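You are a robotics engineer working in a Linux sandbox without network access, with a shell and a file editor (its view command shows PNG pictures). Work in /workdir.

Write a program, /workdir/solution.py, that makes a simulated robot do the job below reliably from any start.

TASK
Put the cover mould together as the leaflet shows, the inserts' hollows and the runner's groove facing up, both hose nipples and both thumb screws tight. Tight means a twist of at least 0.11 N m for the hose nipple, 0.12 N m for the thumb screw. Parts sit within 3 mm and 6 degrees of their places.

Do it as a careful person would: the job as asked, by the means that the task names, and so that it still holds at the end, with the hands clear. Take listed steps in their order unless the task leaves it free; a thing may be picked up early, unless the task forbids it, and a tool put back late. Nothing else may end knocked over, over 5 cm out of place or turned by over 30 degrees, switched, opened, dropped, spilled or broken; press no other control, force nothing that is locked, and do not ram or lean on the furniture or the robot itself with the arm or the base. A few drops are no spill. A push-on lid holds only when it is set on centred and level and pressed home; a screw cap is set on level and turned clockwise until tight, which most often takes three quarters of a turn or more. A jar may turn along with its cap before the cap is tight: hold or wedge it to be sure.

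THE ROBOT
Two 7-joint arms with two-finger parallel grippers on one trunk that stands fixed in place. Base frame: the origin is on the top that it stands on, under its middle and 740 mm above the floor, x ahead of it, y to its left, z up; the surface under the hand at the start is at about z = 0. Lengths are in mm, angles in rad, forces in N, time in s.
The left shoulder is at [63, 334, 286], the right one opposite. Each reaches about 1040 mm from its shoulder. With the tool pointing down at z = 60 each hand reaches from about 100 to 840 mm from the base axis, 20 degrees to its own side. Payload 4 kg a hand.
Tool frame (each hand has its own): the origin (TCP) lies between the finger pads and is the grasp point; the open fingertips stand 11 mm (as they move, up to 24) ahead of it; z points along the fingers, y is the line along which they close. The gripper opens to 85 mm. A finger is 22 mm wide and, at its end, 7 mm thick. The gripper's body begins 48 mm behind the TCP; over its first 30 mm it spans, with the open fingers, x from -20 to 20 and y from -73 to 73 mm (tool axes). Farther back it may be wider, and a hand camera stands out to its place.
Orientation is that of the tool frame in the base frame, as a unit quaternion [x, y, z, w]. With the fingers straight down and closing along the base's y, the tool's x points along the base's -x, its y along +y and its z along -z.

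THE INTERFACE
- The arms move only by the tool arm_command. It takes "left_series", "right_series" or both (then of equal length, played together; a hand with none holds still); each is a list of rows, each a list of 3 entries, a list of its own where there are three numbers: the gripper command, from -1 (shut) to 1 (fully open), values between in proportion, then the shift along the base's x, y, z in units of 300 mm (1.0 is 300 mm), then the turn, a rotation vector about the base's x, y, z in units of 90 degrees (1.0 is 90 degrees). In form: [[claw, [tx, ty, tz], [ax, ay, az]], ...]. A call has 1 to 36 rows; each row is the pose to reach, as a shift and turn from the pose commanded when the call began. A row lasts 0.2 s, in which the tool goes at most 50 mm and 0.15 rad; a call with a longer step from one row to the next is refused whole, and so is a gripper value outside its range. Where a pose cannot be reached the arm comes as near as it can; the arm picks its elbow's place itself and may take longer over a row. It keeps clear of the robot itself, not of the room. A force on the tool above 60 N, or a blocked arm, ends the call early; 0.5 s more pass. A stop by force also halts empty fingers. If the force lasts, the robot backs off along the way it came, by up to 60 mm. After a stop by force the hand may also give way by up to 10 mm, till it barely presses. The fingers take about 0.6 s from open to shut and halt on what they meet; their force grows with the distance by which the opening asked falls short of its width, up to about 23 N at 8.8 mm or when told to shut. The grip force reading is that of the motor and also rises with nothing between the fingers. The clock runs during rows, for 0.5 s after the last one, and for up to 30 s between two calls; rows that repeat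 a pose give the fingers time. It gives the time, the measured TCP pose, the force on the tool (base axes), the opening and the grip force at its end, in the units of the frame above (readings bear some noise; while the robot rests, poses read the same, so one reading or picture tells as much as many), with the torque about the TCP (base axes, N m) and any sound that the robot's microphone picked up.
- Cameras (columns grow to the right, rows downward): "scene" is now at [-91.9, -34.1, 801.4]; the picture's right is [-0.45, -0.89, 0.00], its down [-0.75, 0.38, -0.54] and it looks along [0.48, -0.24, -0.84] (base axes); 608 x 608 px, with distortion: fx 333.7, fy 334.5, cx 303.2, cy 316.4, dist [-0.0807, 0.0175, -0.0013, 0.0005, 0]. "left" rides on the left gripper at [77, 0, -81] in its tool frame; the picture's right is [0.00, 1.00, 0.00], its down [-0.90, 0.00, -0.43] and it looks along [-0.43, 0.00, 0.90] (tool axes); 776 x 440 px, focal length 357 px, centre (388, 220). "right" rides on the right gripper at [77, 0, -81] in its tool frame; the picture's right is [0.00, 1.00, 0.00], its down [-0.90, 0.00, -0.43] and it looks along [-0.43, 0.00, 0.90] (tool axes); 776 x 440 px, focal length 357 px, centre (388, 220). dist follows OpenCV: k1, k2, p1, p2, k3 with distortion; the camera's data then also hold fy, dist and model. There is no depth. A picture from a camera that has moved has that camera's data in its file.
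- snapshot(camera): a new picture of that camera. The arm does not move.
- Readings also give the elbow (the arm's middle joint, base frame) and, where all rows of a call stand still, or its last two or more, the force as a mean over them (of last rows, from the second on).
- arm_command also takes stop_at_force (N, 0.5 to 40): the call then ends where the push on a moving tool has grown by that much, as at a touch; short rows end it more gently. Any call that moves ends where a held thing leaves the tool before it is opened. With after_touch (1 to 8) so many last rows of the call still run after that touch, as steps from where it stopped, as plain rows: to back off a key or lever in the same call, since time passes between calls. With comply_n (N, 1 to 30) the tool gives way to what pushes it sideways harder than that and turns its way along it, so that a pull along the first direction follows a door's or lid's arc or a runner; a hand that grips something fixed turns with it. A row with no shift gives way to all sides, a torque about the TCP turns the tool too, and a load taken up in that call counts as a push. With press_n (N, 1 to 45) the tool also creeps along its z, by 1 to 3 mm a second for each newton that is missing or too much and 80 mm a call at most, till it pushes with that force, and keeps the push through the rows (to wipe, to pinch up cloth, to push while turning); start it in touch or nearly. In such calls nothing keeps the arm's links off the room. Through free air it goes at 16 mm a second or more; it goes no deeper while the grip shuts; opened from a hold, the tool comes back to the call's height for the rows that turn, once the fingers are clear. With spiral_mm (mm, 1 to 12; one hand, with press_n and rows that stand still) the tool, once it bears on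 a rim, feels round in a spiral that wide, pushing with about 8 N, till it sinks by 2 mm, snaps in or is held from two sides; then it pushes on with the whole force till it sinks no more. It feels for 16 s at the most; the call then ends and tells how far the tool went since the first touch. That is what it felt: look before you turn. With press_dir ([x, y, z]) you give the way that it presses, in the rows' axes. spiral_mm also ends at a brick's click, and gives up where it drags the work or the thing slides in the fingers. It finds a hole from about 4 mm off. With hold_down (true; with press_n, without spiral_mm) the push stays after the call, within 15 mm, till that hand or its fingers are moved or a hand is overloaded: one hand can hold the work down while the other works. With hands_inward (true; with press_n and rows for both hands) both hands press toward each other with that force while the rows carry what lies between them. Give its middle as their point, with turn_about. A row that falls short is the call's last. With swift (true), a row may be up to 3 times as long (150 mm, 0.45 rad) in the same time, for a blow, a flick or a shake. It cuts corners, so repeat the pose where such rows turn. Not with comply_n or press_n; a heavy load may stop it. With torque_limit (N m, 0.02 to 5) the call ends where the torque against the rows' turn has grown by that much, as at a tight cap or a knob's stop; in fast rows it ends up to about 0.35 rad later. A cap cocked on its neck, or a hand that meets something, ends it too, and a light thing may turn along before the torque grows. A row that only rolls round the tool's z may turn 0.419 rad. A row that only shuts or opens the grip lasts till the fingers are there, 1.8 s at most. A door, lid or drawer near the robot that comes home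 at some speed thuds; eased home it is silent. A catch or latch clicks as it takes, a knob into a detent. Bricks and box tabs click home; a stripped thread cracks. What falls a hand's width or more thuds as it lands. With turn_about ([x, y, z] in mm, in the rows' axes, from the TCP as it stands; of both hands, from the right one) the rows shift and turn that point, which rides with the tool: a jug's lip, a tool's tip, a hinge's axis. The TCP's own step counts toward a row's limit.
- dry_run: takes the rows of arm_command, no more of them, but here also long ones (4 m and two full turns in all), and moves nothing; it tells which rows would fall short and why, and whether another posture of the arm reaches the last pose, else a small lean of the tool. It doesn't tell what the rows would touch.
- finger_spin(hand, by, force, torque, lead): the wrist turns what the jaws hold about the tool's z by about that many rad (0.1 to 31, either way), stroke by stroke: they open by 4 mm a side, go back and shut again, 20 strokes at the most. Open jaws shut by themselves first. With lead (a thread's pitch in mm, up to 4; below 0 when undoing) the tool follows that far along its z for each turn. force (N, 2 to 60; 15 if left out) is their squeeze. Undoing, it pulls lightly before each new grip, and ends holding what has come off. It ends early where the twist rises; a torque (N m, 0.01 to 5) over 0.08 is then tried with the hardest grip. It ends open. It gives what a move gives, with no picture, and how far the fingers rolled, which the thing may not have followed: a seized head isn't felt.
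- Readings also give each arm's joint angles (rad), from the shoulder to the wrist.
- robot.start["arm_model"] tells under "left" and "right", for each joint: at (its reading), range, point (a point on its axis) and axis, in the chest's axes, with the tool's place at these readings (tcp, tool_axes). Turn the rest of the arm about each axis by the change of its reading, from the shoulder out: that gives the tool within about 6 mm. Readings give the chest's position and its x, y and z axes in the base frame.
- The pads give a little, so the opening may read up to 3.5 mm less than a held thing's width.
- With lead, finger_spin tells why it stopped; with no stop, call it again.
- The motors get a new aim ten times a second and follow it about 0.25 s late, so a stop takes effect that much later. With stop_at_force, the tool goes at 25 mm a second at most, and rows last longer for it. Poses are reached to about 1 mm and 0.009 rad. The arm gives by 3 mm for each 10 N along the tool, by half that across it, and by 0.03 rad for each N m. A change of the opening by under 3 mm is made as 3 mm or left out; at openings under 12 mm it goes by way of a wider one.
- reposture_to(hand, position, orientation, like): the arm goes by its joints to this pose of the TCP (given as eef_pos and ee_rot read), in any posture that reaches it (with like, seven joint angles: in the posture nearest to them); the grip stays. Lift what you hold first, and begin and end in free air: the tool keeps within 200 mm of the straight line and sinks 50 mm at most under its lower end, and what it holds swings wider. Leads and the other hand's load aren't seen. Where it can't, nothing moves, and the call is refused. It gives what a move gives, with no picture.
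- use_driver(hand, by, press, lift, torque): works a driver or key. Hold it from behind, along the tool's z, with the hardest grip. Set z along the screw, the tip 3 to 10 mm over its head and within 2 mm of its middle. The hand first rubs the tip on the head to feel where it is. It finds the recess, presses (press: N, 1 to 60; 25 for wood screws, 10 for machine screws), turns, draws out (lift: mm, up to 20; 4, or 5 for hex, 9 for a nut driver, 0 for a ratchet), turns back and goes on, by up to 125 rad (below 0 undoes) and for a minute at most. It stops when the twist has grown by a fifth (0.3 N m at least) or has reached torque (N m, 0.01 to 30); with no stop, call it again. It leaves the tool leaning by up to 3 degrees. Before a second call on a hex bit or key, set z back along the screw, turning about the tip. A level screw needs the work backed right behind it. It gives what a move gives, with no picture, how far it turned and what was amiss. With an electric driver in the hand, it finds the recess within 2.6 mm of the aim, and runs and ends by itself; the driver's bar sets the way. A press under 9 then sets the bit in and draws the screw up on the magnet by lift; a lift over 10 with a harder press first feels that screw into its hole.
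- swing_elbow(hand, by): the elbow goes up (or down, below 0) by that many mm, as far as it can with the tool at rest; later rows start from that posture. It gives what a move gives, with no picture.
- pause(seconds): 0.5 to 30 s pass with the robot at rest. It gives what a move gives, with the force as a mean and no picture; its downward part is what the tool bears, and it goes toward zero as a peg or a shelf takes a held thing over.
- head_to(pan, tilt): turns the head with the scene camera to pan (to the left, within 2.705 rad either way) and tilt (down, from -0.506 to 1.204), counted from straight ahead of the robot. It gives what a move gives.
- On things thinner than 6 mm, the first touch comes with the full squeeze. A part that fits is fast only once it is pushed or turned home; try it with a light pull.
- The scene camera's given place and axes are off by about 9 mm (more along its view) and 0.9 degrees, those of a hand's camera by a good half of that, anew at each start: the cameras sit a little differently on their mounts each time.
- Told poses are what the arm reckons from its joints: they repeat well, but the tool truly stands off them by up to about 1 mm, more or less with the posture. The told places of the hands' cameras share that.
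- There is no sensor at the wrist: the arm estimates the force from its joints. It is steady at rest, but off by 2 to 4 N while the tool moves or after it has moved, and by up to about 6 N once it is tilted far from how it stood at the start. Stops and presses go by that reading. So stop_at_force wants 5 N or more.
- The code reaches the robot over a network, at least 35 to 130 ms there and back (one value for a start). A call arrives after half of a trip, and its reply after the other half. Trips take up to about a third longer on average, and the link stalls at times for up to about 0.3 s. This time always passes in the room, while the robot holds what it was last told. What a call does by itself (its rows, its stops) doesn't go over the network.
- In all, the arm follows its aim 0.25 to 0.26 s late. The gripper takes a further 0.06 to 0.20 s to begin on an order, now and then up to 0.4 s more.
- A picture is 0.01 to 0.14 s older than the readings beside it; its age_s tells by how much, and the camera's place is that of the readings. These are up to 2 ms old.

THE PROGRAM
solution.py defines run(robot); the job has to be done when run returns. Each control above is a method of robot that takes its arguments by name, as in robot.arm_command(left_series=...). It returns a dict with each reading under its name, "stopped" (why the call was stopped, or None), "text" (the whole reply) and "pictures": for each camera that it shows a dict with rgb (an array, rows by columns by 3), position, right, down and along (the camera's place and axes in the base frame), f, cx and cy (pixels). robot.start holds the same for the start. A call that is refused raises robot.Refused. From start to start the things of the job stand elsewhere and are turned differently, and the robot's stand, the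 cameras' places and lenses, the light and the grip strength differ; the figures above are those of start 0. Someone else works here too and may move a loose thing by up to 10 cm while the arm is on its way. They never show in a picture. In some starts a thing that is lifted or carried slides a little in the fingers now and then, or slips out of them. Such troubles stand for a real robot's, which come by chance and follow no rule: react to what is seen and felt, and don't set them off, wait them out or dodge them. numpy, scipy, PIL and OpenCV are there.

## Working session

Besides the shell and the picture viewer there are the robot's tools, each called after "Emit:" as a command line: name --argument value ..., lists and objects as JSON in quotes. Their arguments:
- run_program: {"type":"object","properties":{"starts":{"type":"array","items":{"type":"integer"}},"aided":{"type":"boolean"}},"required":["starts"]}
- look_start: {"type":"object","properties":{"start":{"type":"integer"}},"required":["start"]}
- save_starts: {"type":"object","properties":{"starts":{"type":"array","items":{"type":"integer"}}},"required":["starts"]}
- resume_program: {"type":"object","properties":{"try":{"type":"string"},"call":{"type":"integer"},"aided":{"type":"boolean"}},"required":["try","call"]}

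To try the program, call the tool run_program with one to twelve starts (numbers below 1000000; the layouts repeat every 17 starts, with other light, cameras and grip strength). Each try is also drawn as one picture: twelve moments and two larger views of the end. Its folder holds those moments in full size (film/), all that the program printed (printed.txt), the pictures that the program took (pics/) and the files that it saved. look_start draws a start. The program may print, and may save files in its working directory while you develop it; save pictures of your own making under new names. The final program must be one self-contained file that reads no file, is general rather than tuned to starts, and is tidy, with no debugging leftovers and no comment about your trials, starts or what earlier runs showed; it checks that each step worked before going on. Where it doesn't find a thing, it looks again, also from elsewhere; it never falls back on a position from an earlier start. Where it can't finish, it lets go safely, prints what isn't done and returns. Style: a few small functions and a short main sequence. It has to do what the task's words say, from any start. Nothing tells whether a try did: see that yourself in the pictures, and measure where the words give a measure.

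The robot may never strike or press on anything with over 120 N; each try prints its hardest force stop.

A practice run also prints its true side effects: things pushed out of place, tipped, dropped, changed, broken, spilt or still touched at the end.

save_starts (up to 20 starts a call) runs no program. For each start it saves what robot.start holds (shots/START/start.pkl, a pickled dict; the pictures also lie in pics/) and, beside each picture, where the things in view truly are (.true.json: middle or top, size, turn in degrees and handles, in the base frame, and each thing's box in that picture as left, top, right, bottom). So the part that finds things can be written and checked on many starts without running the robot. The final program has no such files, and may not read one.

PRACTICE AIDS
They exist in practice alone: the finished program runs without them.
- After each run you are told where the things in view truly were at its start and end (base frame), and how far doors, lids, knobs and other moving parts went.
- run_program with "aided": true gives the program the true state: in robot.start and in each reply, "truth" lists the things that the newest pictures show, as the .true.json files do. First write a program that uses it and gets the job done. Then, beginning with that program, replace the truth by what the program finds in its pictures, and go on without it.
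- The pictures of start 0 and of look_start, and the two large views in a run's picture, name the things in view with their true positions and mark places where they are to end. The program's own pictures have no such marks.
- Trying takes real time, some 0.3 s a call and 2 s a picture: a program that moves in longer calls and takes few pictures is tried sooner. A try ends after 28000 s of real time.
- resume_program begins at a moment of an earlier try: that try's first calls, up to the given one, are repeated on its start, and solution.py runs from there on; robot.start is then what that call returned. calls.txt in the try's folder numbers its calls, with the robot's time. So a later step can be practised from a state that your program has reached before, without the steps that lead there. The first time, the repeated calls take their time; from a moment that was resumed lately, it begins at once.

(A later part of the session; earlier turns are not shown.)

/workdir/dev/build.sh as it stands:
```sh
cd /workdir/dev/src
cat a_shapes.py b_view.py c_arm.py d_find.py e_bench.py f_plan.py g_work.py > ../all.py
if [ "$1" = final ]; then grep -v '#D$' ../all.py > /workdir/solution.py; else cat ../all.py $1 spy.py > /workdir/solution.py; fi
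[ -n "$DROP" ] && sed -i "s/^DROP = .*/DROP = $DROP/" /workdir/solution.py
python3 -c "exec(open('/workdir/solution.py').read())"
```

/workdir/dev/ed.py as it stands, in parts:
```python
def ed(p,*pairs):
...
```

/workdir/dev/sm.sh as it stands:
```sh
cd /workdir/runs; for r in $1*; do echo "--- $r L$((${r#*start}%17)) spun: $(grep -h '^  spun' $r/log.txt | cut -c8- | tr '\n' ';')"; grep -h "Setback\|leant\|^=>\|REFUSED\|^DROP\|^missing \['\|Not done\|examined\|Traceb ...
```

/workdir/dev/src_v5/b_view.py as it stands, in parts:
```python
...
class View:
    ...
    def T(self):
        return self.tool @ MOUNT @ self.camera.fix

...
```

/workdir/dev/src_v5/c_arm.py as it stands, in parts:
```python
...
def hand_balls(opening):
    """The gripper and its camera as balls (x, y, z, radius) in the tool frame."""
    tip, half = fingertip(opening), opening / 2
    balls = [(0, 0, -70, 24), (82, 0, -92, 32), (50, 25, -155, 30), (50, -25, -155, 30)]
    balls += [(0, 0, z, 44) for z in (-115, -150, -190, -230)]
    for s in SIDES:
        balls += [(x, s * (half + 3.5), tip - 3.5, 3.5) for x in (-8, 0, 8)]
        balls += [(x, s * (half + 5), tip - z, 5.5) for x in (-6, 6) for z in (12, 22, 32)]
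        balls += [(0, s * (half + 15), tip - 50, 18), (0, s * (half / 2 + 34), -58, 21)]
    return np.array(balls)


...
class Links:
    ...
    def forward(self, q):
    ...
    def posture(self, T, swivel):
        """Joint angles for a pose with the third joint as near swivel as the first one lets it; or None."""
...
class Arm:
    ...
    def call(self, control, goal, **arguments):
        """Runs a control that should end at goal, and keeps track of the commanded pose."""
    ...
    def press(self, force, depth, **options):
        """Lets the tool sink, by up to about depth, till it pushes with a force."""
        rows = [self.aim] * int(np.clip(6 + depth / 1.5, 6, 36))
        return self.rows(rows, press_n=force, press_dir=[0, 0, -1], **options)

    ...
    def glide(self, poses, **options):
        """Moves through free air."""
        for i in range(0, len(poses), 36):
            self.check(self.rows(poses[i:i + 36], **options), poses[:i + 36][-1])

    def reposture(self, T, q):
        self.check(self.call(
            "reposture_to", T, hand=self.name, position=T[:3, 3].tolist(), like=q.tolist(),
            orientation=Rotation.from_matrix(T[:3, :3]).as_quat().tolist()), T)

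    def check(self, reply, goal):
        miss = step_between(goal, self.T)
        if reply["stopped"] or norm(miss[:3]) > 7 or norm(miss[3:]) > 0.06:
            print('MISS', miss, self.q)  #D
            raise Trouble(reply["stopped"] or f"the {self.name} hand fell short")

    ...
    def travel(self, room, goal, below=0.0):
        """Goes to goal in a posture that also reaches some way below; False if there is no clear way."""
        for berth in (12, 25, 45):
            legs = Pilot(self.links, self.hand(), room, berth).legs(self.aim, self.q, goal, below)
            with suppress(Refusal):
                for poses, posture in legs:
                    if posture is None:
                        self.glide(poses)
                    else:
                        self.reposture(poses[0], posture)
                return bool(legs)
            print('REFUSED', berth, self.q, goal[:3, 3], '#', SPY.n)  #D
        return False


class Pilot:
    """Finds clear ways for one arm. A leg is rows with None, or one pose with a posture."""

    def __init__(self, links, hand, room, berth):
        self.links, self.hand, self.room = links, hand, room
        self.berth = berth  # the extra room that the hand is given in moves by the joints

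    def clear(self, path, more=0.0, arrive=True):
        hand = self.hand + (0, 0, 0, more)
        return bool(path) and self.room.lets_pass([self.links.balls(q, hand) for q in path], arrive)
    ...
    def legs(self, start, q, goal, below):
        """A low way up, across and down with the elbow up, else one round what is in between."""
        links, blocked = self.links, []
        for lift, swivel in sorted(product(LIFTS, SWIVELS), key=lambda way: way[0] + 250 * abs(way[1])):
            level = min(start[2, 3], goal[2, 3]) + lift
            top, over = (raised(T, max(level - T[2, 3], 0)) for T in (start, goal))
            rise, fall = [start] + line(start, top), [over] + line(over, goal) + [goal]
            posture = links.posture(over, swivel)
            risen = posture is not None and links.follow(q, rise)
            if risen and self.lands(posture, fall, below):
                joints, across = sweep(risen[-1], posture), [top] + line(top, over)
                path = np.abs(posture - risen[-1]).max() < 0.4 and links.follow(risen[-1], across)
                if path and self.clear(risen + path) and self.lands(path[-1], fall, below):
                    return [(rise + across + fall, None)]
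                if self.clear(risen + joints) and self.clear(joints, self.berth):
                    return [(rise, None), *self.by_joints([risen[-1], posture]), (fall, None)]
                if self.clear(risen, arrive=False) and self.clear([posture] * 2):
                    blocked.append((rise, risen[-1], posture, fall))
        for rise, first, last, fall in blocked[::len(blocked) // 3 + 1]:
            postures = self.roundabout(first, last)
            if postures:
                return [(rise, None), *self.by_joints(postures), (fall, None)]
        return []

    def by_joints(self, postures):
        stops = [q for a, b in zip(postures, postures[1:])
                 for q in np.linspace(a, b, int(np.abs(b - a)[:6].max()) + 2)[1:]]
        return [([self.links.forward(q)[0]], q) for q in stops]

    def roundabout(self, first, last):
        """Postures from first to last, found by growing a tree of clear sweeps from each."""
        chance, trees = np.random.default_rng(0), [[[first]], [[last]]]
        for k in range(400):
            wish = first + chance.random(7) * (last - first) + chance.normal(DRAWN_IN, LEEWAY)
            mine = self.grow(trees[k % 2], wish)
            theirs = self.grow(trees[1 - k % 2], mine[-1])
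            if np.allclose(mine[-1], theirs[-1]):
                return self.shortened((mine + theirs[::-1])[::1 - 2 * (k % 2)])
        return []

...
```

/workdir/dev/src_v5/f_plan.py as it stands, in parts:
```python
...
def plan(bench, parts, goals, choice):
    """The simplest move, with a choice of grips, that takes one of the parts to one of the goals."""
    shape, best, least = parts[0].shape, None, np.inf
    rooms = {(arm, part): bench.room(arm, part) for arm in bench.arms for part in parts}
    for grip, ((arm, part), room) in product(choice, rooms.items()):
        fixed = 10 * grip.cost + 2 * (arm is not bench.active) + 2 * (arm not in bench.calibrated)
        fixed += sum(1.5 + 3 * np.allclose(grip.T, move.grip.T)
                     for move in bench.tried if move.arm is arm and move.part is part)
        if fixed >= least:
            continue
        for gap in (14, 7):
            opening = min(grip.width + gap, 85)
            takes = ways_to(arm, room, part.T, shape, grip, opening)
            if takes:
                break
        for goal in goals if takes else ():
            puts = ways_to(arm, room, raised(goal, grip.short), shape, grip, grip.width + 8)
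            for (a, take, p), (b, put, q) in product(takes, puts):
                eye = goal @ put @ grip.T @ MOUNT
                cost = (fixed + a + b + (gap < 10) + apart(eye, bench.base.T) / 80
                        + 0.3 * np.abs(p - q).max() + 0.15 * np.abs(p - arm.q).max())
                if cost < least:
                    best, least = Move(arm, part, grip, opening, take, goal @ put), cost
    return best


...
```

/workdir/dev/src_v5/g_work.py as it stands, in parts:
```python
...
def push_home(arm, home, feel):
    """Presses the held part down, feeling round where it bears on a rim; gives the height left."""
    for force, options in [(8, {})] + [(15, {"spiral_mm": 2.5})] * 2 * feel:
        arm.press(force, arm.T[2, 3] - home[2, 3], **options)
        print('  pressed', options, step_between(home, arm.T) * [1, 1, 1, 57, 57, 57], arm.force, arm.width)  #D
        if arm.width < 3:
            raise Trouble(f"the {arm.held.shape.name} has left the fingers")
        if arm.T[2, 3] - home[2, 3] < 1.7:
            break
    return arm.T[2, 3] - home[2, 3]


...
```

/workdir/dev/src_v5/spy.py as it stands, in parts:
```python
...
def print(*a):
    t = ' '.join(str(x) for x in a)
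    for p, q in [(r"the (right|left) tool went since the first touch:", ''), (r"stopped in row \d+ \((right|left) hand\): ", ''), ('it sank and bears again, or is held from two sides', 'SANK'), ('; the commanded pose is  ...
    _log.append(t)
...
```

```bash
cd /workdir/dev; cp /workdir/solution.py /tmp/final_v5.py; cat src/a_shapes.py src/b_view.py src/c_arm.py > /workdir/solution.py; cat >> /workdir/solution.py <<'EOF'

def run(robot):
    np.set_printoptions(precision=2, suppress=True)
    a = Arm(robot, 'right'); a.opening = 0
    print(a.q, a.T[:3, 3], a.width)
    q = np.array([0.58, 0.78, 0, 1.72, -0.92, 1.09, -0.73])
    for share in (1, .75, .5, .25, 1, .5, 1):
        p = a.q + share * (q - a.q)
        try:
            a.reposture(a.links.forward(p)[0], p); print(share, 'ok', a.q)
            if share == 1: break
        except Trouble as e:
            print(share, e)
EOF
sed -i '/#D$/d' /workdir/solution.py; python3 cc.py 019_start41 320 327
```

```text
321 r arm 6 ['stop_a'] t2.9 d [  0.5  -0.1 -47.8] at [167.3  -6.2  25.8] err [-0.3  0.   0.1] F [1.  1.3 3.4] 36.0 
322 r arm 1 [] t1.0 d [0. 0. 0.] at [167.3  -6.3  25.8] err [ 0.  -0.1  0. ] F [1.  1.1 3.5] 21.5 
323 r arm 3 [] t1.2 d [ 0.  0. 48.] at [166.9  -6.5  74.5] err [-0.4 -0.2  0.7] F [ 0.4 -0.2  2. ] 21.5 
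324 r arm 3 [] t1.7 d [ 0.  0. 45.] at [167.6  -6.8 119. ] err [ 0.7 -0.3 -0.5] F [ 2.7 -0.5  2.2] 21.5 
326 r arm 2 [] t1.4 d [0.  0.  5.6] at [167.2  -6.1 124.9] err [-0.4  0.7  0.3] F [ 1.2 -0.2  2.7] 21.5 
```

Emit:
resume_program --try "019_start41" --call 324 --aided true

```text
start 41: the program ran to its end; ended at 858 s after 5 calls; force stops 0; side effects: md nipple0 is still touched; picture: runs/020_start41/film.png
truly, at the start (base frame, mm): runner bar middle [256.0, 289.0, 15.0], turned 76.0 degrees; cavity insert middle [484.0, 261.0, 15.0], turned -140.0 degrees; cavity insert middle [362.0, 361.0, 15.0], turned -165.0 degrees; cavity insert middle [343.0, 196.0, 15.0], turned -179.0 degrees; cavity insert middle [189.0, 373.0, 15.0], turned 142.0 degrees; guide pillar middle [310.0, -213.0, 34.0], turned -90.0 degrees; guide pillar middle [310.0, -263.0, 34.0], turned -90.0 degrees; guide pillar middle [310.0, -313.0, 34.0], turned -90.0 degrees; guide pillar middle [310.0, -363.0, 34.0], turned -90.0 degrees; top plate middle [448.0, -10.0, 10.0], turned -90.0 degrees; guide bush middle [379.0, -253.0, 9.0], turned 60.0 degrees; guide bush middle [335.0, -415.0, 9.0], turned -91.0 degrees; guide bush middle [100.0, -71.0, 9.0], turned -119.0 degrees; guide bush middle [448.0, -202.0, 9.0], turned -18.0 degrees; sprue bush middle [475.0, -328.0, 15.0], turned 107.0 degrees; locating ring middle [546.0, -290.0, 5.0], turned 21.0 degrees
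truly, at the end (base frame, mm): runner bar middle [300.0, -20.0, 27.0], turned 90.0 degrees; cavity insert middle [319.0, -67.0, 27.0], turned -90.0 degrees; cavity insert middle [281.0, 27.0, 27.0], turned 90.0 degrees; cavity insert middle [281.0, -67.0, 27.0], turned -90.0 degrees; cavity insert middle [319.0, 27.0, 27.0], turned 90.0 degrees; guide pillar middle [310.0, -213.0, 34.0], turned -90.0 degrees; guide pillar middle [310.0, -263.0, 34.0], turned -90.0 degrees; guide pillar middle [310.0, -313.0, 34.0], turned -90.0 degrees; guide pillar middle [310.0, -363.0, 34.0], turned -90.0 degrees; top plate middle [448.0, -10.0, 10.0], turned -90.0 degrees; guide bush middle [379.0, -253.0, 9.0], turned 60.0 degrees; guide bush middle [335.0, -415.0, 9.0], turned -91.0 degrees; guide bush middle [100.0, -71.0, 9.0], turned -119.0 degrees; guide bush middle [448.0, -202.0, 9.0], turned -18.0 degrees; sprue bush middle [475.0, -328.0, 15.0], turned 107.0 degrees; locating ring middle [546.0, -290.0, 5.0], turned 21.0 degrees
[ 0.    0.74 -0.82  2.27 -0.57  0.47  2.21] [167.7  -6.8 119. ] 21.5
1 reposture_to was refused: it found no way there; nothing moved
0.75 ok [ 0.43  0.77 -0.22  1.86 -0.83  0.93  0.  ]
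0.5 ok [ 0.49  0.78 -0.13  1.79 -0.86  0.99 -0.37]
0.25 ok [ 0.5   0.78 -0.11  1.77 -0.87  1.01 -0.46]
1 ok [ 0.58  0.78 -0.01  1.72 -0.92  1.08 -0.73]
```

```bash
cd /workdir/runs; grep -B7 "examined" 01[79]*/log.txt | cut -c1-170 | grep -v "^--" | tail -60
```

```text
017_start31/log.txt-  host [ 0.4 -1.16 -0.13] 0.92 121
017_start31/log.txt-  pressed {} [-0.06 0.29 0.11 -0.02 0.35 -0.1 ] [-2.2 -0.8 9.4] 17.6
017_start31/log.txt-  host [ 0.42 -1.04 -3.69] 0.89 101
017_start31/log.txt-  seat 0.0 [-3.79 1.98 0 ] 0.64 []
017_start31/log.txt-  seat 2.0 [-2.67 1.06 0 ] 0.87 []
017_start31/log.txt-  seat 4.0 [-1.38 0.06 0 ] 0.89 []
017_start31/log.txt-  host [ 0.66 -1.23 0 ] 0.76 221
017_start31/log.txt:  examined thumb screw [ 0.62 0.17 5.59 0.32 -0.46 0 ] 0.83 []
019_start39/log.txt-  host [ 0.02 -0.02 0.04] 0.77 122
019_start39/log.txt-  pressed {} [-0.06 0.11 1.53 -0.02 -0.12 0.28] [-0.4 -2.3 4.3] 17.7
019_start39/log.txt-  host [ 0.17 0.51 -0.75] 0.78 117
019_start39/log.txt-  seat 0.0 [ 4.48 -3.92 0 ] 0.34 []
019_start39/log.txt-  seat 2.0 [ 3.85 -3.65 0 ] 0.76 []
019_start39/log.txt-  seat 4.0 [ 0.92 -1.02 0 ] 0.81 []
019_start39/log.txt-  host [ 0.12 0.56 -0.96] 0.89 350
019_start39/log.txt:  examined thumb screw [ 0.82 -0.85 4.24 -0.87 -0.48 0.15] 0.85 []
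```

```bash
cd /workdir/dev; cat > /tmp/e.py <<'EOF'
import sys; sys.path.insert(0,'/workdir/dev')
from ed import ed
ed('c_arm.py',
"""    balls = [(0, 0, -70, 24), (82, 0, -92, 32), (50, 25, -155, 30), (50, -25, -155, 30)]
""",
"""    balls = [(0, 0, -70, 24), (82, 0, -92, 32), (50, 25, -155, 30), (50, -25, -155, 30), (-22, 0, -105, 35)]
""",
('    def reposture(self, T, q):','    def check(self'),
'''    def reposture(self, q, halvings=2):
        """Goes to a posture by the joints, in shorter moves if the robot finds no way."""
        T = self.links.forward(q)[0]
        try:
            self.check(self.call(
                "reposture_to", T, hand=self.name, position=T[:3, 3].tolist(), like=q.tolist(),
                orientation=Rotation.from_matrix(T[:3, :3]).as_quat().tolist()), T)
        except Refusal:
            print('HALVE', halvings, self.q, q, '#', SPY.n)  #D
            if not halvings:
                raise
            for stop in ((self.q + q) / 2, q):
                self.reposture(stop, halvings - 1)

''',
'''                for poses, posture in legs:
                    if posture is None:
                        self.glide(poses)
                    else:
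                        self.reposture(poses[0], posture)
''',
'''                for leg in legs:
                    if isinstance(leg, list):
                        self.glide(leg)
                    else:
                        self.reposture(leg)
''',
'A leg is rows with None, or one pose with a posture.','A leg of a way is a list of poses for rows, or a posture.',
'return [(rise + across + fall, None)]','return [rise + across + fall]',
'return [(rise, None), *self.by_joints([risen[-1], posture]), (fall, None)]','return [rise, *self.by_joints([risen[-1], posture]), fall]',
'return [(rise, None), *self.by_joints(postures), (fall, None)]','return [rise, *self.by_joints(postures), fall]',
('        stops = [q for a, b in zip','    def roundabout'),
'''        return [q for a, b in zip(postures, postures[1:])
                for q in np.linspace(a, b, int(np.abs(b - a)[:6].max()) + 2)[1:]]

''')
ed('g_work.py',
('    for force, options in [(8, {})]','        arm.press(force'),
'''    force, options = 8, {}
    for _ in range(3):
''',
'''            break
    return arm.T[2, 3] - home[2, 3]''',
'''            break
        force, options = (15, {"spiral_mm": 2.5}) if feel and arm.force[2] > 4.5 else (11, {})
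    return arm.T[2, 3] - home[2, 3]''',
"print('  pressed', options,","print('  pressed', force,")
ed('f_plan.py','1.5 + 3 * np.allclose','1.5 + 10 * np.allclose')
EOF
python3 /tmp/e.py && sh build.sh && sed -i 's/REFUSED\\|/REFUSED\\|HALVE\\|/' sm.sh && cat sim.py | head -90
```

```text
"""logic/planner test: kinematic robot, perfect perception. sim.py seed... (seed>=100: parts shuffled, >=200: toppled too)"""
from h import *
import builtins, traceback
SH={s.name:s for s in KIT}
def world(seed):
    s=seed%17; rng=np.random.default_rng(seed); base=baseof(s); B=base.T
    W=[Thing(RACK,B@pose((-15.5,-268,0)))]
    bounds=[Thing(WALL,B@pose((0,-417,0),yaw=-PI/2)),Thing(WALL,pose((0,1300,0),yaw=PI/2)),Thing(WALL,B@pose((436,0,0))),Thing(LEAFLET,B@pose((237,0,0),pitch=-LEAFLET_SLOPE)),Thing(LEAFLET,B@pose((237,780,0),pitch=-LEAFLET_SLOPE))]
    for t in truth(s):
        if t['name'] in SH and (seed<100 or t['name'] in('top plate','guide pillar')):
            sh=SH[t['name']]; W.append(Thing(sh,pose(t['centre'],np.radians(t['yaw']+90))@pose(-sh.middle)))
    import glob
    for f in sorted(glob.glob('/workdir/runs/*/states.pkl'))[::-1] if seed<100 else ():
        if int(f.split('start')[1].split('/')[0])%17==s:
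            st=next((x for x in pickle.load(open(f,'rb')).values() if x['who']=='take'),None)
            if st and len(st['mould'])==1 and len(st['loose'])>=21: W=[Thing(SH[n],T) for n,T in st['loose']]; break
    body=[Thing(MAST,pose()),Thing(ARM_FOOT,pose((63,334,0))),Thing(ARM_FOOT,pose((63,-334,0)))]
    for sh in KIT:
        while sum(t.shape is sh for t in W)<KIT[sh]:
            y=rng.uniform(-40,395) if sh in(RUNNER,INSERT) else rng.uniform(-395,40)
            rest=sh.rests[rng.integers(len(sh.rests)) if seed>=200 and rng.random()<.5 else 0]
            t=Thing(sh,B@pose((rng.uniform(-260,260),y,0),rng.uniform(0,7))@rest)
            if t.middle[0]>0 and Solids(W+[base]+bounds+body).gap(placed(t.T,sh.hull[:,:3])).min()>12: W.append(t)
    return base,bounds,W,body
class SimRobot(Fake):
    def __init__(s,seed):
        super().__init__(seed%17,S); s.base,s.bounds,s.W,s.body=world(seed); s.held={}; s.worst=99; s.sw=0
    def T(s,h): return s.L[h].forward(s.q[h])[0]
    def head_to(s,**k): pass
    def after(s,h):
        if h in s.held: t,rel,w=s.held[h]; t.T=s.T(h)@rel; s.st[h+'_gripper_width']=w
        b=s.L[h].balls(s.q[h],hand_balls(s.st[h+'_gripper_width'])); s.worst=min(s.worst,(Solids(s.bounds).gap(b[:,:3])-b[:,3])[b[:,3]>10].min()); s.sw=max(s.sw,abs(s.q[h][2]))
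        if s.worst<0 and '-d' in sys.argv: raise ValueError(str((s.q[h],s.T(h)[:3,3])))
        return s.upd(h)
    def reposture_to(s,hand,**k): super().reposture_to(hand,**k); return s.after(hand)
    def finger_spin(s,hand,**k):
        T=s.T(hand); t=min(s.W,key=lambda t:norm(t.middle-placed(T,(0,0,20)))+99*(t.shape not in(NIPPLE,SCREW))); z=22.6 if t.shape is NIPPLE else 57.6
        t.T[2,3]=max(z,t.T[2,3]-k['lead']*k['by']/6.28); al=s.L[hand].excess; s.L[hand].excess=lambda q:0*q; s.q[hand]=s.L[hand].follow(s.q[hand],[T@pose(yaw=a) for a in np.linspace(0,k['by'],20)])[-1]; s.L[hand].excess=al; s.st['t']+=60
        return dict(s.after(hand),stopped='twist' if t.T[2,3]==z else None,text='fingers rolled: 1.0',**{'fingers rolled':k['by']})
    def arm_command(s,left_series=None,right_series=None,**k):
        h='left' if left_series else 'right'; rows=left_series or right_series; w0=s.st[h+'_gripper_width']
        if 'press_n' in k and h in s.held:
            t=s.held[h][0]; z={RUNNER:12,INSERT:12,NIPPLE:26,PILLAR:12,PLATE:42,BUSH:42,SPRUE:42,RING:62,SCREW:61.6}[t.shape]; rows=[[-1,[0,0,(z-t.T[2,3])/300],[0,0,0]]]
        super().arm_command(**{h+'_series':rows}); T=s.T(h)
        if rows[-1][0]==-1 and h not in s.held and w0>5:
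            p=placed(T,[(0,0,18)]); t=min(s.W,key=lambda t:Solids([t]).gap(p)[0]+norm(t.middle-p)/10); l=placed(inv(T)@t.T,t.shape.hull[:,:3])
            s.held[h]=(t,inv(T)@t.T,44 if t.shape is PLATE else np.ptp(l[:,1]))
        if rows[-1][0]>-1: s.held.pop(h,None)
        return s.after(h)
class SimView(View):
    def __init__(s,arm):
        s.camera,s.f,s.centre,s.tool,s.size=arm.camera,357,np.array([388.,220]),arm.T,np.array([776,440]); o=arm.width
        s.fingers=[Thing(FINGER,s.tool@pose(yaw=a)@pose((0,o/2,fingertip(o)))) for a in(0,PI)]; s.mat=None
    @property
    def colours(s):
        if s.mat is None:
            px=np.dstack(np.meshgrid(*(np.arange(1.5,n,4) for n in s.size))); fl=s.ground(px.reshape(-1,2),.5)
            m=~Solids(RB.W+RB.bounds+RB.body+[RB.base]+s.fingers).hide(fl,s.eye)&(fl[:,0]>-60); s.mat=np.kron(m.reshape(px.shape[:2]),np.ones((4,4),bool))
        return dict(mat=s.mat)
def sfit(thing,views,others,free=(),*a,**k):
    t=min([t for t in RB.W+[RB.base] if t.shape is thing.shape],key=lambda t:norm(t.middle-thing.middle))
    if norm(t.middle-thing.middle)>10 or not views or t.T[:3,2]@thing.T[:3,2]<.99: return Thing(thing.shape,thing.T)
    if t.shape is BASE: return Thing(BASE,t.T,.9,100)
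    return Thing(t.shape,stepped(thing.T,t.middle-thing.middle),.9,100)
S.fit=sfit; S.slid=lambda t,v,o,s:sfit(t,v,o); S.Arm.view=lambda a:SimView(a)
S.find_base=lambda v:Thing(BASE,RB.base.T) if v.shows(placed(RB.base.T,[(0,135,31),(0,-135,31)]),[]).all() else None
S.align=lambda m,v,o:Thing(m.shape,m.T,.9,100); S.comb=lambda *a:None; S.right_way_up=lambda t,*a:t
def notice(b,views,shapes,least):
    for t in RB.W:
        if t.shape in shapes and t.shape in b.missing() and all(k.shape is not t.shape or norm(k.middle-t.middle)>8 for k in b.known()) and showing(views,t.middle,b.bounds+b.body) and t not in [h[0] for h in RB.held.values()]: b.loose.append(Thing(t.shape,t.T.copy(),.9,100))
S.Bench.notice=notice
V='-v' in sys.argv
import signal
def alarm(*a): raise TimeoutError
signal.signal(signal.SIGALRM,alarm)
_tr=S.Arm.travel
def tr(a,room,goal,*k):
    t=time.time(); q=a.q; ok=_tr(a,room,goal,*k)
    if not ok: S.print('NOWAY',a.name,q,a.T[:3,3],goal[:3,3],'%.1f'%(time.time()-t))
    if not ok and '-d' in sys.argv:
        L=a.links; P=Pilot(L,a.hand(),room); start=a.aim
        def why(path):
            if not path: return 'X'
            B=np.array([L.balls(x,a.hand()) for x in path]); sp=room.spare(B); i,j=np.unravel_index(sp.argmin(),sp.shape)
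            return 'ok' if sp.min()>-3 else '%d@%d/%d b%d%s'%(sp.min(),i,len(B),j,'S' if room.solids.gap(B[i,j,None,:3])[0]-1.15*B[i,j,3]<-3 else 'A')
        print('to',goal[:3,3],'other',room.other[8,:3].round())
        for lift in LIFTS[::2]:
            level=min(start[2,3],goal[2,3])+lift; top,over=(raised(T,max(level-T[2,3],0)) for T in(start,goal)); po=L.posture(over,0); ri=L.follow(q,[start]+line(start,top))
            print('  ',lift,'rise',why(ri),po is not None and ('fall',why(L.follow(po,[over]+line(over,goal))),'beyond',bool(L.follow(po,[over]+line(over,raised(goal,-sum(k))))),ri and why(sweep(ri[-1],po))))
        raise TimeoutError
```

```bash
cd /workdir/dev; export OMP_NUM_THREADS=1; (timeout 570 python3 -u sim.py 0 9 16 1 2 3 4 5 > /tmp/a.txt 2>&1 & timeout 570 python3 -u sim.py 7 15 6 8 10 11 12 13 14 > /tmp/b.txt 2>&1; wait); cat /tmp/a.txt /tmp/b.txt | cut -c1-200
```

```text
0 t 3554 cpu 43 rep 90 left 0 wall 12 swivel 0.8 0 NOTDONE 0 []
9 t 3540 cpu 37 rep 84 left 2 wall 3 swivel 0.8 0 NOTDONE 0 []
16 t 3628 cpu 83 rep 116 left 3 wall 13 swivel 1.1 0 NOTDONE 0 []
1 t 3660 cpu 69 rep 115 left 3 wall 6 swivel 1.3 2 NOTDONE 0 []
2 t 3544 cpu 43 rep 96 left 4 wall 7 swivel 1.2 0 NOTDONE 0 []
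3 t 3760 cpu 281 rep 128 left 0 wall 9 swivel 0.8 2 NOTDONE 0 []
7 t 3517 cpu 34 rep 85 left 6 wall 6 swivel 0.8 0 NOTDONE 0 []
15 t 3490 cpu 30 rep 80 left 0 wall 15 swivel 1.0 0 NOTDONE 0 []
6 t 3793 cpu 203 rep 129 left 1 wall 5 swivel 0.8 2 NOTDONE 0 []
8 t 3485 cpu 51 rep 87 left 0 wall 14 swivel 0.7 0 NOTDONE 0 []
10 t 3535 cpu 29 rep 79 left 4 wall 7 swivel 1.2 0 NOTDONE 0 []
11 t 3644 cpu 66 rep 107 left 4 wall 2 swivel 0.7 2 NOTDONE 0 []
12 t 3563 cpu 41 rep 93 left 1 wall 8 swivel 0.7 0 NOTDONE 0 []
13 t 3535 cpu 31 rep 91 left 5 wall 6 swivel 1.0 0 NOTDONE 0 []
14 t 3587 cpu 45 rep 103 left 2 wall 6 swivel 0.8 0 NOTDONE 0 []
```

```bash
cd /workdir/dev; export OMP_NUM_THREADS=1; (timeout 570 python3 -u sim.py 4 > /tmp/a.txt 2>&1 & timeout 570 python3 -u sim.py 5 > /tmp/b.txt 2>&1; wait); cat /tmp/a.txt /tmp/b.txt | cut -c1-200; sh build.sh
```

```text
4 t 3607 cpu 40 rep 103 left 0 wall 4 swivel 0.8 1 NOTDONE 0 []
5 t 3490 cpu 33 rep 77 left 0 wall 17 swivel 0.9 0 NOTDONE 0 []
```

Emit:
run_program --starts '[60,61,62,63,65,67,69,71,72,74]'

```text
start 60: the program ran to its end; ended at 1387 s after 552 calls; force stops 0; side effects: md screw0 is still touched; picture: runs/021_start60/film.png
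truly, at the start (base frame, mm): runner bar middle [210.0, 344.0, 15.0], turned 147.0 degrees; cavity insert middle [259.0, 254.0, 15.0], turned 103.0 degrees; cavity insert middle [448.0, 141.0, 15.0], turned 9.0 degrees; cavity insert middle [176.0, 35.0, 15.0], turned 98.0 degrees; cavity insert middle [579.0, 267.0, 15.0], turned -149.0 degrees; guide pillar middle [310.0, -213.0, 34.0], turned -90.0 degrees; guide pillar middle [310.0, -263.0, 34.0], turned -90.0 degrees; guide pillar middle [310.0, -313.0, 34.0], turned -90.0 degrees; guide pillar middle [310.0, -363.0, 34.0], turned -90.0 degrees; top plate middle [456.0, -1.0, 10.0], turned -92.0 degrees; guide bush middle [435.0, -284.0, 9.0], turned 84.0 degrees; guide bush middle [202.0, -93.0, 9.0], turned -49.0 degrees; guide bush middle [528.0, -301.0, 9.0], turned -34.0 degrees; guide bush middle [393.0, -217.0, 9.0], turned -38.0 degrees; sprue bush middle [540.0, -353.0, 15.0], turned 35.0 degrees; locating ring middle [469.0, -207.0, 5.0], turned -75.0 degrees
truly, at the end (base frame, mm): runner bar middle [300.0, -20.0, 27.0], turned 90.0 degrees; cavity insert middle [319.0, -67.0, 27.0], turned 90.0 degrees; cavity insert middle [281.0, 27.0, 27.0], turned -90.0 degrees; cavity insert middle [281.0, -67.0, 27.0], turned 90.0 degrees; cavity insert middle [319.0, 27.0, 27.0], turned 90.0 degrees; guide pillar middle [254.0, -98.0, 42.0], turned -60.0 degrees; guide pillar middle [254.0, 58.0, 42.0], turned -105.0 degrees; guide pillar middle [346.0, -98.0, 42.0], turned -15.0 degrees; guide pillar middle [346.0, 58.0, 42.0], turned 76.0 degrees; top plate middle [300.0, -20.0, 52.0], turned -91.0 degrees; guide bush middle [254.0, 58.0, 51.0], turned 75.0 degrees; guide bush middle [347.0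, 58.0, 51.0], turned -148.0 degrees; guide bush middle [345.0, -98.0, 51.0], turned 107.0 degrees; guide bush middle [253.0, -98.0, 51.0], turned -1.0 degrees; sprue bush middle [300.0, -20.0, 57.0], turned 101.0 degrees; locating ring middle [300.0, -20.0, 67.0], turned -91.0 degrees
robot time 1386.9 calls 552 pictures 87 cpu 157 ['Not done: a thumb screw is not in its place.']

start 61: the program ran to its end; ended at 1806 s after 659 calls; force stops 0; side effects: none; picture: runs/021_start61/film.png
truly, at the start (base frame, mm): runner bar middle [541.0, 254.0, 15.0], turned 51.0 degrees; cavity insert middle [319.0, 264.0, 15.0], turned -137.0 degrees; cavity insert middle [475.0, 149.0, 15.0], turned 19.0 degrees; cavity insert middle [414.0, 356.0, 15.0], turned -123.0 degrees; cavity insert middle [66.0, 147.0, 15.0], turned 86.0 degrees; guide pillar middle [310.0, -213.0, 34.0], turned -90.0 degrees; guide pillar middle [310.0, -263.0, 34.0], turned -90.0 degrees; guide pillar middle [310.0, -313.0, 34.0], turned -90.0 degrees; guide pillar middle [310.0, -363.0, 34.0], turned -90.0 degrees; top plate middle [453.0, 17.0, 10.0], turned -91.0 degrees; guide bush middle [510.0, -117.0, 9.0], turned 99.0 degrees; guide bush middle [379.0, -226.0, 9.0], turned 163.0 degrees; guide bush middle [431.0, -384.0, 9.0], turned -155.0 degrees; guide bush middle [492.0, -176.0, 9.0], turned -85.0 degrees; sprue bush middle [126.0, 11.0, 15.0], turned 136.0 degrees; locating ring middle [545.0, -282.0, 5.0], turned -175.0 degrees
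truly, at the end (base frame, mm): runner bar middle [300.0, -20.0, 27.0], turned -90.0 degrees; cavity insert middle [281.0, -67.0, 27.0], turned -90.0 degrees; cavity insert middle [281.0, 27.0, 27.0], turned -90.0 degrees; cavity insert middle [319.0, -67.0, 27.0], turned -90.0 degrees; guide pillar middle [254.0, 58.0, 42.0], turned -124.0 degrees; guide pillar middle [254.0, -98.0, 42.0], turned -55.0 degrees; guide pillar middle [346.0, -98.0, 42.0], turned -11.0 degrees; guide pillar middle [346.0, 58.0, 42.0], turned 79.0 degrees; top plate middle [300.0, -20.0, 52.0], turned -90.0 degrees; guide bush middle [347.0, -98.0, 51.0], turned 79.0 degrees; guide bush middle [255.0, -98.0, 51.0], turned -161.0 degrees; guide bush middle [345.0, 58.0, 51.0], turned -13.0 degrees; guide bush middle [253.0, 58.0, 51.0], turned -134.0 degrees; sprue bush middle [299.0, -20.0, 57.0], turned 116.0 degrees; locating ring middle [299.0, -20.0, 67.0], turned -90.0 degrees; hose nipple middle [300.0, 101.0, 43.0], turned 146.0 degrees
robot time 1805.5 calls 659 pictures 102 cpu 185 []

start 62: the program ran to its end; ended at 2195 s after 848 calls; force stops 0; side effects: none; picture: runs/021_start62/film.png
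truly, at the start (base frame, mm): runner bar middle [337.0, 160.0, 15.0], turned -155.0 degrees; cavity insert middle [218.0, 225.0, 15.0], turned 170.0 degrees; cavity insert middle [284.0, 319.0, 15.0], turned 12.0 degrees; cavity insert middle [160.0, 134.0, 15.0], turned -75.0 degrees; cavity insert middle [577.0, 261.0, 15.0], turned -50.0 degrees; guide pillar middle [310.0, -213.0, 34.0], turned -90.0 degrees; guide pillar middle [310.0, -263.0, 34.0], turned -90.0 degrees; guide pillar middle [310.0, -313.0, 34.0], turned -90.0 degrees; guide pillar middle [310.0, -363.0, 34.0], turned -90.0 degrees; top plate middle [446.0, -9.0, 10.0], turned -91.0 degrees; guide bush middle [169.0, -241.0, 9.0], turned 108.0 degrees; guide bush middle [376.0, -255.0, 9.0], turned -74.0 degrees; guide bush middle [187.0, -56.0, 9.0], turned -113.0 degrees; guide bush middle [368.0, -195.0, 9.0], turned 77.0 degrees; sprue bush middle [477.0, -240.0, 15.0], turned -138.0 degrees; locating ring middle [506.0, -354.0, 5.0], turned -174.0 degrees
truly, at the end (base frame, mm): runner bar middle [300.0, -20.0, 27.0], turned 90.0 degrees; guide pillar middle [255.0, -99.0, 42.0], turned -57.0 degrees; guide pillar middle [254.0, 57.0, 42.0], turned -101.0 degrees; guide pillar middle [347.0, -98.0, 42.0], turned -11.0 degrees; guide pillar middle [346.0, 58.0, 42.0], turned 78.0 degrees; top plate middle [301.0, -21.0, 52.0], turned -89.0 degrees; guide bush middle [345.0, 58.0, 51.0], turned 42.0 degrees; guide bush middle [347.0, -98.0, 51.0], turned -9.0 degrees; guide bush middle [253.0, 57.0, 51.0], turned -128.0 degrees; guide bush middle [255.0, -99.0, 52.0], turned 99.0 degrees; sprue bush middle [300.0, -21.0, 57.0], turned -157.0 degrees; locating ring middle [300.0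, -21.0, 67.0], turned -89.0 degrees; hose nipple middle [300.0, -141.0, 43.0], turned -22.0 degrees; hose nipple middle [300.0, 101.0, 43.0], turned 123.0 degrees; thumb screw middle [300.0, 0.0, 73.0], turned 126.0 degrees; thumb screw middle [301.0, -42.0, 73.0], turned 11.0 degrees
robot time 2195.3 calls 848 pictures 136 cpu 335 []

start 63: the program ran to its end; ended at 1790 s after 666 calls; force stops 0; side effects: none; picture: runs/021_start63/film.png
truly, at the start (base frame, mm): runner bar middle [143.0, -34.0, 15.0], turned 59.0 degrees; cavity insert middle [402.0, 151.0, 15.0], turned 136.0 degrees; cavity insert middle [265.0, 106.0, 15.0], turned -91.0 degrees; cavity insert middle [471.0, 56.0, 15.0], turned 75.0 degrees; cavity insert middle [459.0, -24.0, 15.0], turned -24.0 degrees; guide pillar middle [310.0, -413.0, 34.0], turned -90.0 degrees; guide pillar middle [310.0, -463.0, 34.0], turned -90.0 degrees; guide pillar middle [310.0, -513.0, 34.0], turned -90.0 degrees; guide pillar middle [310.0, -563.0, 34.0], turned -90.0 degrees; top plate middle [460.0, -190.0, 10.0], turned -90.0 degrees; guide bush middle [457.0, -406.0, 9.0], turned -80.0 degrees; guide bush middle [393.0, -445.0, 9.0], turned 21.0 degrees; sprue bush middle [228.0, -406.0, 15.0], turned -109.0 degrees; locating ring middle [431.0, -525.0, 5.0], turned -117.0 degrees; hose nipple middle [189.0, -207.0, 20.0], turned 163.0 degrees; hose nipple middle [393.0, -325.0, 20.0], turned -121.0 degrees
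truly, at the end (base frame, mm): runner bar middle [300.0, -220.0, 27.0], turned 90.0 degrees; cavity insert middle [319.0, -173.0, 27.0], turned 90.0 degrees; cavity insert middle [281.0, -267.0, 27.0], turned -90.0 degrees; cavity insert middle [319.0, -267.0, 27.0], turned 90.0 degrees; cavity insert middle [281.0, -173.0, 27.0], turned -90.0 degrees; guide pillar middle [254.0, -298.0, 42.0], turned -38.0 degrees; guide pillar middle [253.0, -143.0, 42.0], turned -101.0 degrees; guide pillar middle [346.0, -298.0, 42.0], turned -12.0 degrees; guide pillar middle [345.0, -142.0, 42.0], turned 125.0 degrees; top plate middle [299.0, -221.0, 52.0], turned -89.0 degrees; guide bush middle [253.0, -143.0, 51.0], turned -75.0 degrees; guide bush middle [345.0, -142.0, 51.0], turned -7.0 degrees; guide bush middle [347.0, -298.0, 51.0], turned -15.0 degrees; guide bush middle [255.0, -299.0, 51.0], turned 40.0 degrees; sprue bush middle [299.0, -221.0, 57.0], turned -100.0 degrees; locating ring middle [299.0, -221.0, 67.0], turned -89.0 degrees
robot time 1790.1 calls 666 pictures 103 cpu 220 []

start 65: the program ran to its end; ended at 2140 s after 776 calls; force stops 0; side effects: none; picture: runs/021_start65/film.png
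truly, at the start (base frame, mm): runner bar middle [162.0, -161.0, 15.0], turned -147.0 degrees; cavity insert middle [232.0, 80.0, 15.0], turned -129.0 degrees; cavity insert middle [437.0, 19.0, 15.0], turned -120.0 degrees; cavity insert middle [556.0, 101.0, 15.0], turned 123.0 degrees; cavity insert middle [304.0, 157.0, 15.0], turned 20.0 degrees; guide pillar middle [310.0, -413.0, 34.0], turned -90.0 degrees; guide pillar middle [310.0, -463.0, 34.0], turned -90.0 degrees; guide pillar middle [310.0, -513.0, 34.0], turned -90.0 degrees; guide pillar middle [310.0, -563.0, 34.0], turned -90.0 degrees; top plate middle [460.0, -190.0, 10.0], turned -90.0 degrees; guide bush middle [455.0, -531.0, 9.0], turned 53.0 degrees; guide bush middle [176.0, -234.0, 9.0], turned 173.0 degrees; guide bush middle [487.0, -434.0, 9.0], turned 55.0 degrees; sprue bush middle [528.0, -525.0, 15.0], turned 63.0 degrees; locating ring middle [406.0, -446.0, 5.0], turned -155.0 degrees; hose nipple middle [155.0, -319.0, 20.0], turned 176.0 degrees
truly, at the end (base frame, mm): runner bar middle [300.0, -220.0, 27.0], turned -90.0 degrees; guide pillar middle [255.0, -298.0, 42.0], turned -43.0 degrees; guide pillar middle [254.0, -142.0, 42.0], turned -79.0 degrees; guide pillar middle [347.0, -298.0, 42.0], turned 12.0 degrees; guide pillar middle [346.0, -142.0, 42.0], turned 113.0 degrees; top plate middle [301.0, -220.0, 52.0], turned -89.0 degrees; guide bush middle [255.0, -298.0, 51.0], turned 109.0 degrees; guide bush middle [347.0, -297.0, 51.0], turned -50.0 degrees; guide bush middle [345.0, -141.0, 51.0], turned 107.0 degrees; guide bush middle [254.0, -143.0, 51.0], turned 53.0 degrees; sprue bush middle [301.0, -220.0, 57.0], turned 109.0 degrees; locating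 ring middle [301.0, -219.0, 67.0], turned -88.0 degrees; hose nipple middle [300.0, -99.0, 43.0], turned -3.0 degrees; hose nipple middle [300.0, -341.0, 43.0], turned -28.0 degrees; thumb screw middle [301.0, -199.0, 73.0], turned 123.0 degrees; thumb screw middle [301.0, -241.0, 73.0], turned -136.0 degrees
robot time 2140.5 calls 776 pictures 120 cpu 213 []

start 67: the program ran to its end; ended at 1897 s after 693 calls; force stops 0; side effects: none; picture: runs/021_start67/film.png
truly, at the start (base frame, mm): runner bar middle [190.0, 118.0, 15.0], turned 8.0 degrees; cavity insert middle [-11.0, 140.0, 15.0], turned -40.0 degrees; cavity insert middle [415.0, 176.0, 15.0], turned 142.0 degrees; cavity insert middle [121.0, 151.0, 15.0], turned -128.0 degrees; cavity insert middle [273.0, 127.0, 15.0], turned 90.0 degrees; guide pillar middle [210.0, -313.0, 34.0], turned -90.0 degrees; guide pillar middle [210.0, -363.0, 34.0], turned -90.0 degrees; guide pillar middle [210.0, -413.0, 34.0], turned -90.0 degrees; guide pillar middle [210.0, -463.0, 34.0], turned -90.0 degrees; top plate middle [359.0, -81.0, 10.0], turned -89.0 degrees; guide bush middle [29.0, -409.0, 9.0], turned 100.0 degrees; guide bush middle [362.0, -452.0, 9.0], turned -177.0 degrees; guide bush middle [426.0, -445.0, 9.0], turned 54.0 degrees; sprue bush middle [61.0, -159.0, 15.0], turned 63.0 degrees; locating ring middle [325.0, -368.0, 5.0], turned 103.0 degrees; hose nipple middle [314.0, -217.0, 20.0], turned -77.0 degrees
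truly, at the end (base frame, mm): guide pillar middle [155.0, -199.0, 42.0], turned -11.0 degrees; guide pillar middle [246.0, -42.0, 42.0], turned -177.0 degrees; guide pillar middle [247.0, -197.0, 42.0], turned 54.0 degrees; guide pillar middle [154.0, -42.0, 42.0], turned -169.0 degrees; top plate middle [201.0, -120.0, 52.0], turned -89.0 degrees; guide bush middle [248.0, -197.0, 51.0], turned -18.0 degrees; guide bush middle [245.0, -41.0, 51.0], turned -110.0 degrees; guide bush middle [156.0, -199.0, 52.0], turned 160.0 degrees; guide bush middle [153.0, -43.0, 51.0], turned 18.0 degrees; sprue bush middle [201.0, -120.0, 57.0], turned 102.0 degrees; locating ring middle [201.0, -120.0, 67.0], turned 90.0 degrees; hose nipple middle [200.0, -241.0, 43.0], turned -83.0 degrees; hose nipple middle [200.0, 1.0, 43.0], turned -4.0 degrees; thumb screw middle [200.0, -99.0, 73.0], turned -27.0 degrees; thumb screw middle [201.0, -141.0, 73.0], turned -154.0 degrees; white plug middle [169.0, 411.0, 6.0], turned -90.0 degrees
robot time 1896.5 calls 693 pictures 102 cpu 211 []

start 69: the program ran to its end; ended at 1958 s after 754 calls; force stops 0; side effects: none; picture: runs/021_start69/film.png
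truly, at the start (base frame, mm): runner bar middle [125.0, -8.0, 15.0], turned 56.0 degrees; cavity insert middle [153.0, 91.0, 15.0], turned 22.0 degrees; cavity insert middle [443.0, 168.0, 15.0], turned 42.0 degrees; cavity insert middle [314.0, 325.0, 15.0], turned 175.0 degrees; cavity insert middle [133.0, 208.0, 15.0], turned -116.0 degrees; guide pillar middle [310.0, -213.0, 34.0], turned -90.0 degrees; guide pillar middle [310.0, -263.0, 34.0], turned -90.0 degrees; guide pillar middle [310.0, -313.0, 34.0], turned -90.0 degrees; guide pillar middle [310.0, -363.0, 34.0], turned -90.0 degrees; top plate middle [459.0, 4.0, 10.0], turned -91.0 degrees; guide bush middle [54.0, -100.0, 9.0], turned -119.0 degrees; guide bush middle [145.0, -309.0, 9.0], turned 134.0 degrees; guide bush middle [556.0, -326.0, 9.0], turned -76.0 degrees; guide bush middle [380.0, -311.0, 9.0], turned 144.0 degrees; sprue bush middle [126.0, -158.0, 15.0], turned -147.0 degrees; locating ring middle [483.0, -317.0, 5.0], turned -66.0 degrees
truly, at the end (base frame, mm): guide pillar middle [254.0, -98.0, 42.0], turned -59.0 degrees; guide pillar middle [253.0, 58.0, 42.0], turned -91.0 degrees; guide pillar middle [346.0, -98.0, 42.0], turned -14.0 degrees; guide pillar middle [345.0, 58.0, 42.0], turned 57.0 degrees; top plate middle [300.0, -20.0, 52.0], turned -89.0 degrees; guide bush middle [347.0, -97.0, 51.0], turned -8.0 degrees; guide bush middle [345.0, 59.0, 51.0], turned 70.0 degrees; guide bush middle [253.0, 57.0, 51.0], turned -92.0 degrees; guide bush middle [255.0, -98.0, 51.0], turned -158.0 degrees; sprue bush middle [300.0, -20.0, 57.0], turned -124.0 degrees; locating ring middle [300.0, -20.0, 67.0], turned -89.0 degrees; hose nipple middle [300.0,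 -141.0, 43.0], turned -85.0 degrees; hose nipple middle [300.0, 101.0, 43.0], turned 163.0 degrees; thumb screw middle [300.0, -41.0, 73.0], turned 151.0 degrees; thumb screw middle [299.0, 1.0, 73.0], turned 170.0 degrees; orange plug middle [269.0, 576.0, 6.0], turned -90.0 degrees
robot time 1957.5 calls 754 pictures 116 cpu 230 []

start 71: the program ran to its end; ended at 1934 s after 696 calls; force stops 0; side effects: none; picture: runs/021_start71/film.png
truly, at the start (base frame, mm): runner bar middle [262.0, -162.0, 15.0], turned 1.0 degrees; cavity insert middle [68.0, -465.0, 15.0], turned -65.0 degrees; cavity insert middle [341.0, -144.0, 15.0], turned -113.0 degrees; cavity insert middle [313.0, -256.0, 15.0], turned -15.0 degrees; cavity insert middle [119.0, -235.0, 15.0], turned -175.0 degrees; guide pillar middle [210.0, -663.0, 34.0], turned -90.0 degrees; guide pillar middle [210.0, -713.0, 34.0], turned -90.0 degrees; guide pillar middle [210.0, -763.0, 34.0], turned -90.0 degrees; guide pillar middle [210.0, -813.0, 34.0], turned -90.0 degrees; top plate middle [360.0, -440.0, 10.0], turned -90.0 degrees; guide bush middle [389.0, -694.0, 9.0], turned 60.0 degrees; guide bush middle [407.0, -573.0, 9.0], turned 47.0 degrees; guide bush middle [2.0, -635.0, 9.0], turned 18.0 degrees; guide bush middle [265.0, -826.0, 9.0], turned -26.0 degrees; sprue bush middle [173.0, -851.0, 15.0], turned -13.0 degrees; locating ring middle [350.0, -792.0, 5.0], turned 142.0 degrees
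truly, at the end (base frame, mm): runner bar middle [200.0, -470.0, 27.0], turned -90.0 degrees; cavity insert middle [181.0, -423.0, 27.0], turned -90.0 degrees; cavity insert middle [219.0, -423.0, 27.0], turned 90.0 degrees; guide pillar middle [154.0, -392.0, 42.0], turned -126.0 degrees; guide pillar middle [154.0, -548.0, 42.0], turned -23.0 degrees; guide pillar middle [246.0, -548.0, 42.0], turned 44.0 degrees; guide pillar middle [246.0, -392.0, 42.0], turned -177.0 degrees; top plate middle [200.0, -470.0, 52.0], turned -90.0 degrees; guide bush middle [246.0, -548.0, 51.0], turned 110.0 degrees; guide bush middle [246.0, -392.0, 51.0], turned 110.0 degrees; guide bush middle [154.0, -548.0, 51.0], turned 119.0 degrees; guide bush middle [154.0, -392.0, 51.0], turned -105.0 degrees; sprue bush middle [200.0, -470.0, 57.0], turned -40.0 degrees; locating ring middle [200.0, -470.0, 67.0], turned 90.0 degrees; hose nipple middle [200.0, -349.0, 43.0], turned 60.0 degrees; hose nipple middle [200.0, -591.0, 43.0], turned 27.0 degrees
robot time 1933.5 calls 696 pictures 103 cpu 108 []

start 72: the program ran to its end; ended at 1829 s after 691 calls; force stops 0; side effects: none; picture: runs/021_start72/film.png
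truly, at the start (base frame, mm): runner bar middle [310.0, -310.0, 15.0], turned -55.0 degrees; cavity insert middle [60.0, -229.0, 15.0], turned -81.0 degrees; cavity insert middle [487.0, -236.0, 15.0], turned -57.0 degrees; cavity insert middle [223.0, -319.0, 15.0], turned -5.0 degrees; cavity insert middle [268.0, -158.0, 15.0], turned 164.0 degrees; guide pillar middle [260.0, -713.0, 34.0], turned -90.0 degrees; guide pillar middle [260.0, -763.0, 34.0], turned -90.0 degrees; guide pillar middle [260.0, -813.0, 34.0], turned -90.0 degrees; guide pillar middle [260.0, -863.0, 34.0], turned -90.0 degrees; top plate middle [400.0, -517.0, 10.0], turned -88.0 degrees; guide bush middle [35.0, -842.0, 9.0], turned -33.0 degrees; guide bush middle [449.0, -819.0, 9.0], turned -171.0 degrees; guide bush middle [143.0, -750.0, 9.0], turned -118.0 degrees; guide bush middle [528.0, -901.0, 9.0], turned 89.0 degrees; sprue bush middle [441.0, -374.0, 15.0], turned 91.0 degrees; locating ring middle [419.0, -743.0, 5.0], turned -85.0 degrees
truly, at the end (base frame, mm): runner bar middle [250.0, -520.0, 27.0], turned -90.0 degrees; cavity insert middle [269.0, -473.0, 27.0], turned -90.0 degrees; cavity insert middle [269.0, -567.0, 27.0], turned 90.0 degrees; cavity insert middle [231.0, -473.0, 27.0], turned 90.0 degrees; guide pillar middle [204.0, -598.0, 42.0], turned -12.0 degrees; guide pillar middle [205.0, -442.0, 42.0], turned -103.0 degrees; guide pillar middle [296.0, -598.0, 42.0], turned 45.0 degrees; guide pillar middle [296.0, -442.0, 42.0], turned 119.0 degrees; top plate middle [251.0, -519.0, 52.0], turned -90.0 degrees; guide bush middle [205.0, -441.0, 51.0], turned -77.0 degrees; guide bush middle [296.0, -598.0, 51.0], turned -91.0 degrees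; guide bush middle [204.0, -597.0, 51.0], turned -44.0 degrees; guide bush middle [297.0, -441.0, 51.0], turned -93.0 degrees; sprue bush middle [251.0, -519.0, 57.0], turned 82.0 degrees; locating ring middle [251.0, -519.0, 67.0], turned -90.0 degrees; hose nipple middle [250.0, -399.0, 43.0], turned -2.0 degrees
robot time 1829.3 calls 691 pictures 108 cpu 211 []

start 74: the program ran to its end; ended at 1715 s after 650 calls; force stops 0; side effects: none; picture: runs/021_start74/film.png
truly, at the start (base frame, mm): runner bar middle [218.0, -206.0, 15.0], turned 129.0 degrees; cavity insert middle [331.0, -236.0, 15.0], turned -123.0 degrees; cavity insert middle [191.0, -327.0, 15.0], turned -79.0 degrees; cavity insert middle [121.0, -165.0, 15.0], turned -66.0 degrees; cavity insert middle [408.0, -213.0, 15.0], turned -100.0 degrees; guide pillar middle [310.0, -663.0, 34.0], turned -90.0 degrees; guide pillar middle [310.0, -713.0, 34.0], turned -90.0 degrees; guide pillar middle [310.0, -763.0, 34.0], turned -90.0 degrees; guide pillar middle [310.0, -813.0, 34.0], turned -90.0 degrees; top plate middle [460.0, -440.0, 10.0], turned -90.0 degrees; guide bush middle [91.0, -739.0, 9.0], turned 21.0 degrees; guide bush middle [406.0, -632.0, 9.0], turned 8.0 degrees; guide bush middle [196.0, -749.0, 9.0], turned 151.0 degrees; guide bush middle [412.0, -792.0, 9.0], turned 22.0 degrees; sprue bush middle [136.0, -579.0, 15.0], turned 26.0 degrees; locating ring middle [480.0, -705.0, 5.0], turned -93.0 degrees
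truly, at the end (base frame, mm): runner bar middle [300.0, -470.0, 27.0], turned 90.0 degrees; cavity insert middle [281.0, -517.0, 27.0], turned -90.0 degrees; cavity insert middle [319.0, -517.0, 27.0], turned -90.0 degrees; cavity insert middle [319.0, -423.0, 27.0], turned 90.0 degrees; cavity insert middle [281.0, -423.0, 27.0], turned 90.0 degrees; guide pillar middle [254.0, -548.0, 42.0], turned -56.0 degrees; guide pillar middle [254.0, -392.0, 42.0], turned -101.0 degrees; guide pillar middle [346.0, -548.0, 42.0], turned 34.0 degrees; guide pillar middle [346.0, -392.0, 42.0], turned 126.0 degrees; top plate middle [299.0, -469.0, 52.0], turned -90.0 degrees; guide bush middle [346.0, -547.0, 51.0], turned 173.0 degrees; guide bush middle [253.0, -392.0, 51.0], turned -43.0 degrees; guide bush middle [254.0, -548.0, 51.0], turned -131.0 degrees; guide bush middle [345.0, -391.0, 51.0], turned -54.0 degrees; sprue bush middle [299.0, -469.0, 57.0], turned 94.0 degrees; locating ring middle [299.0, -469.0, 67.0], turned -90.0 degrees
robot time 1714.7 calls 650 pictures 102 cpu 190 []
```

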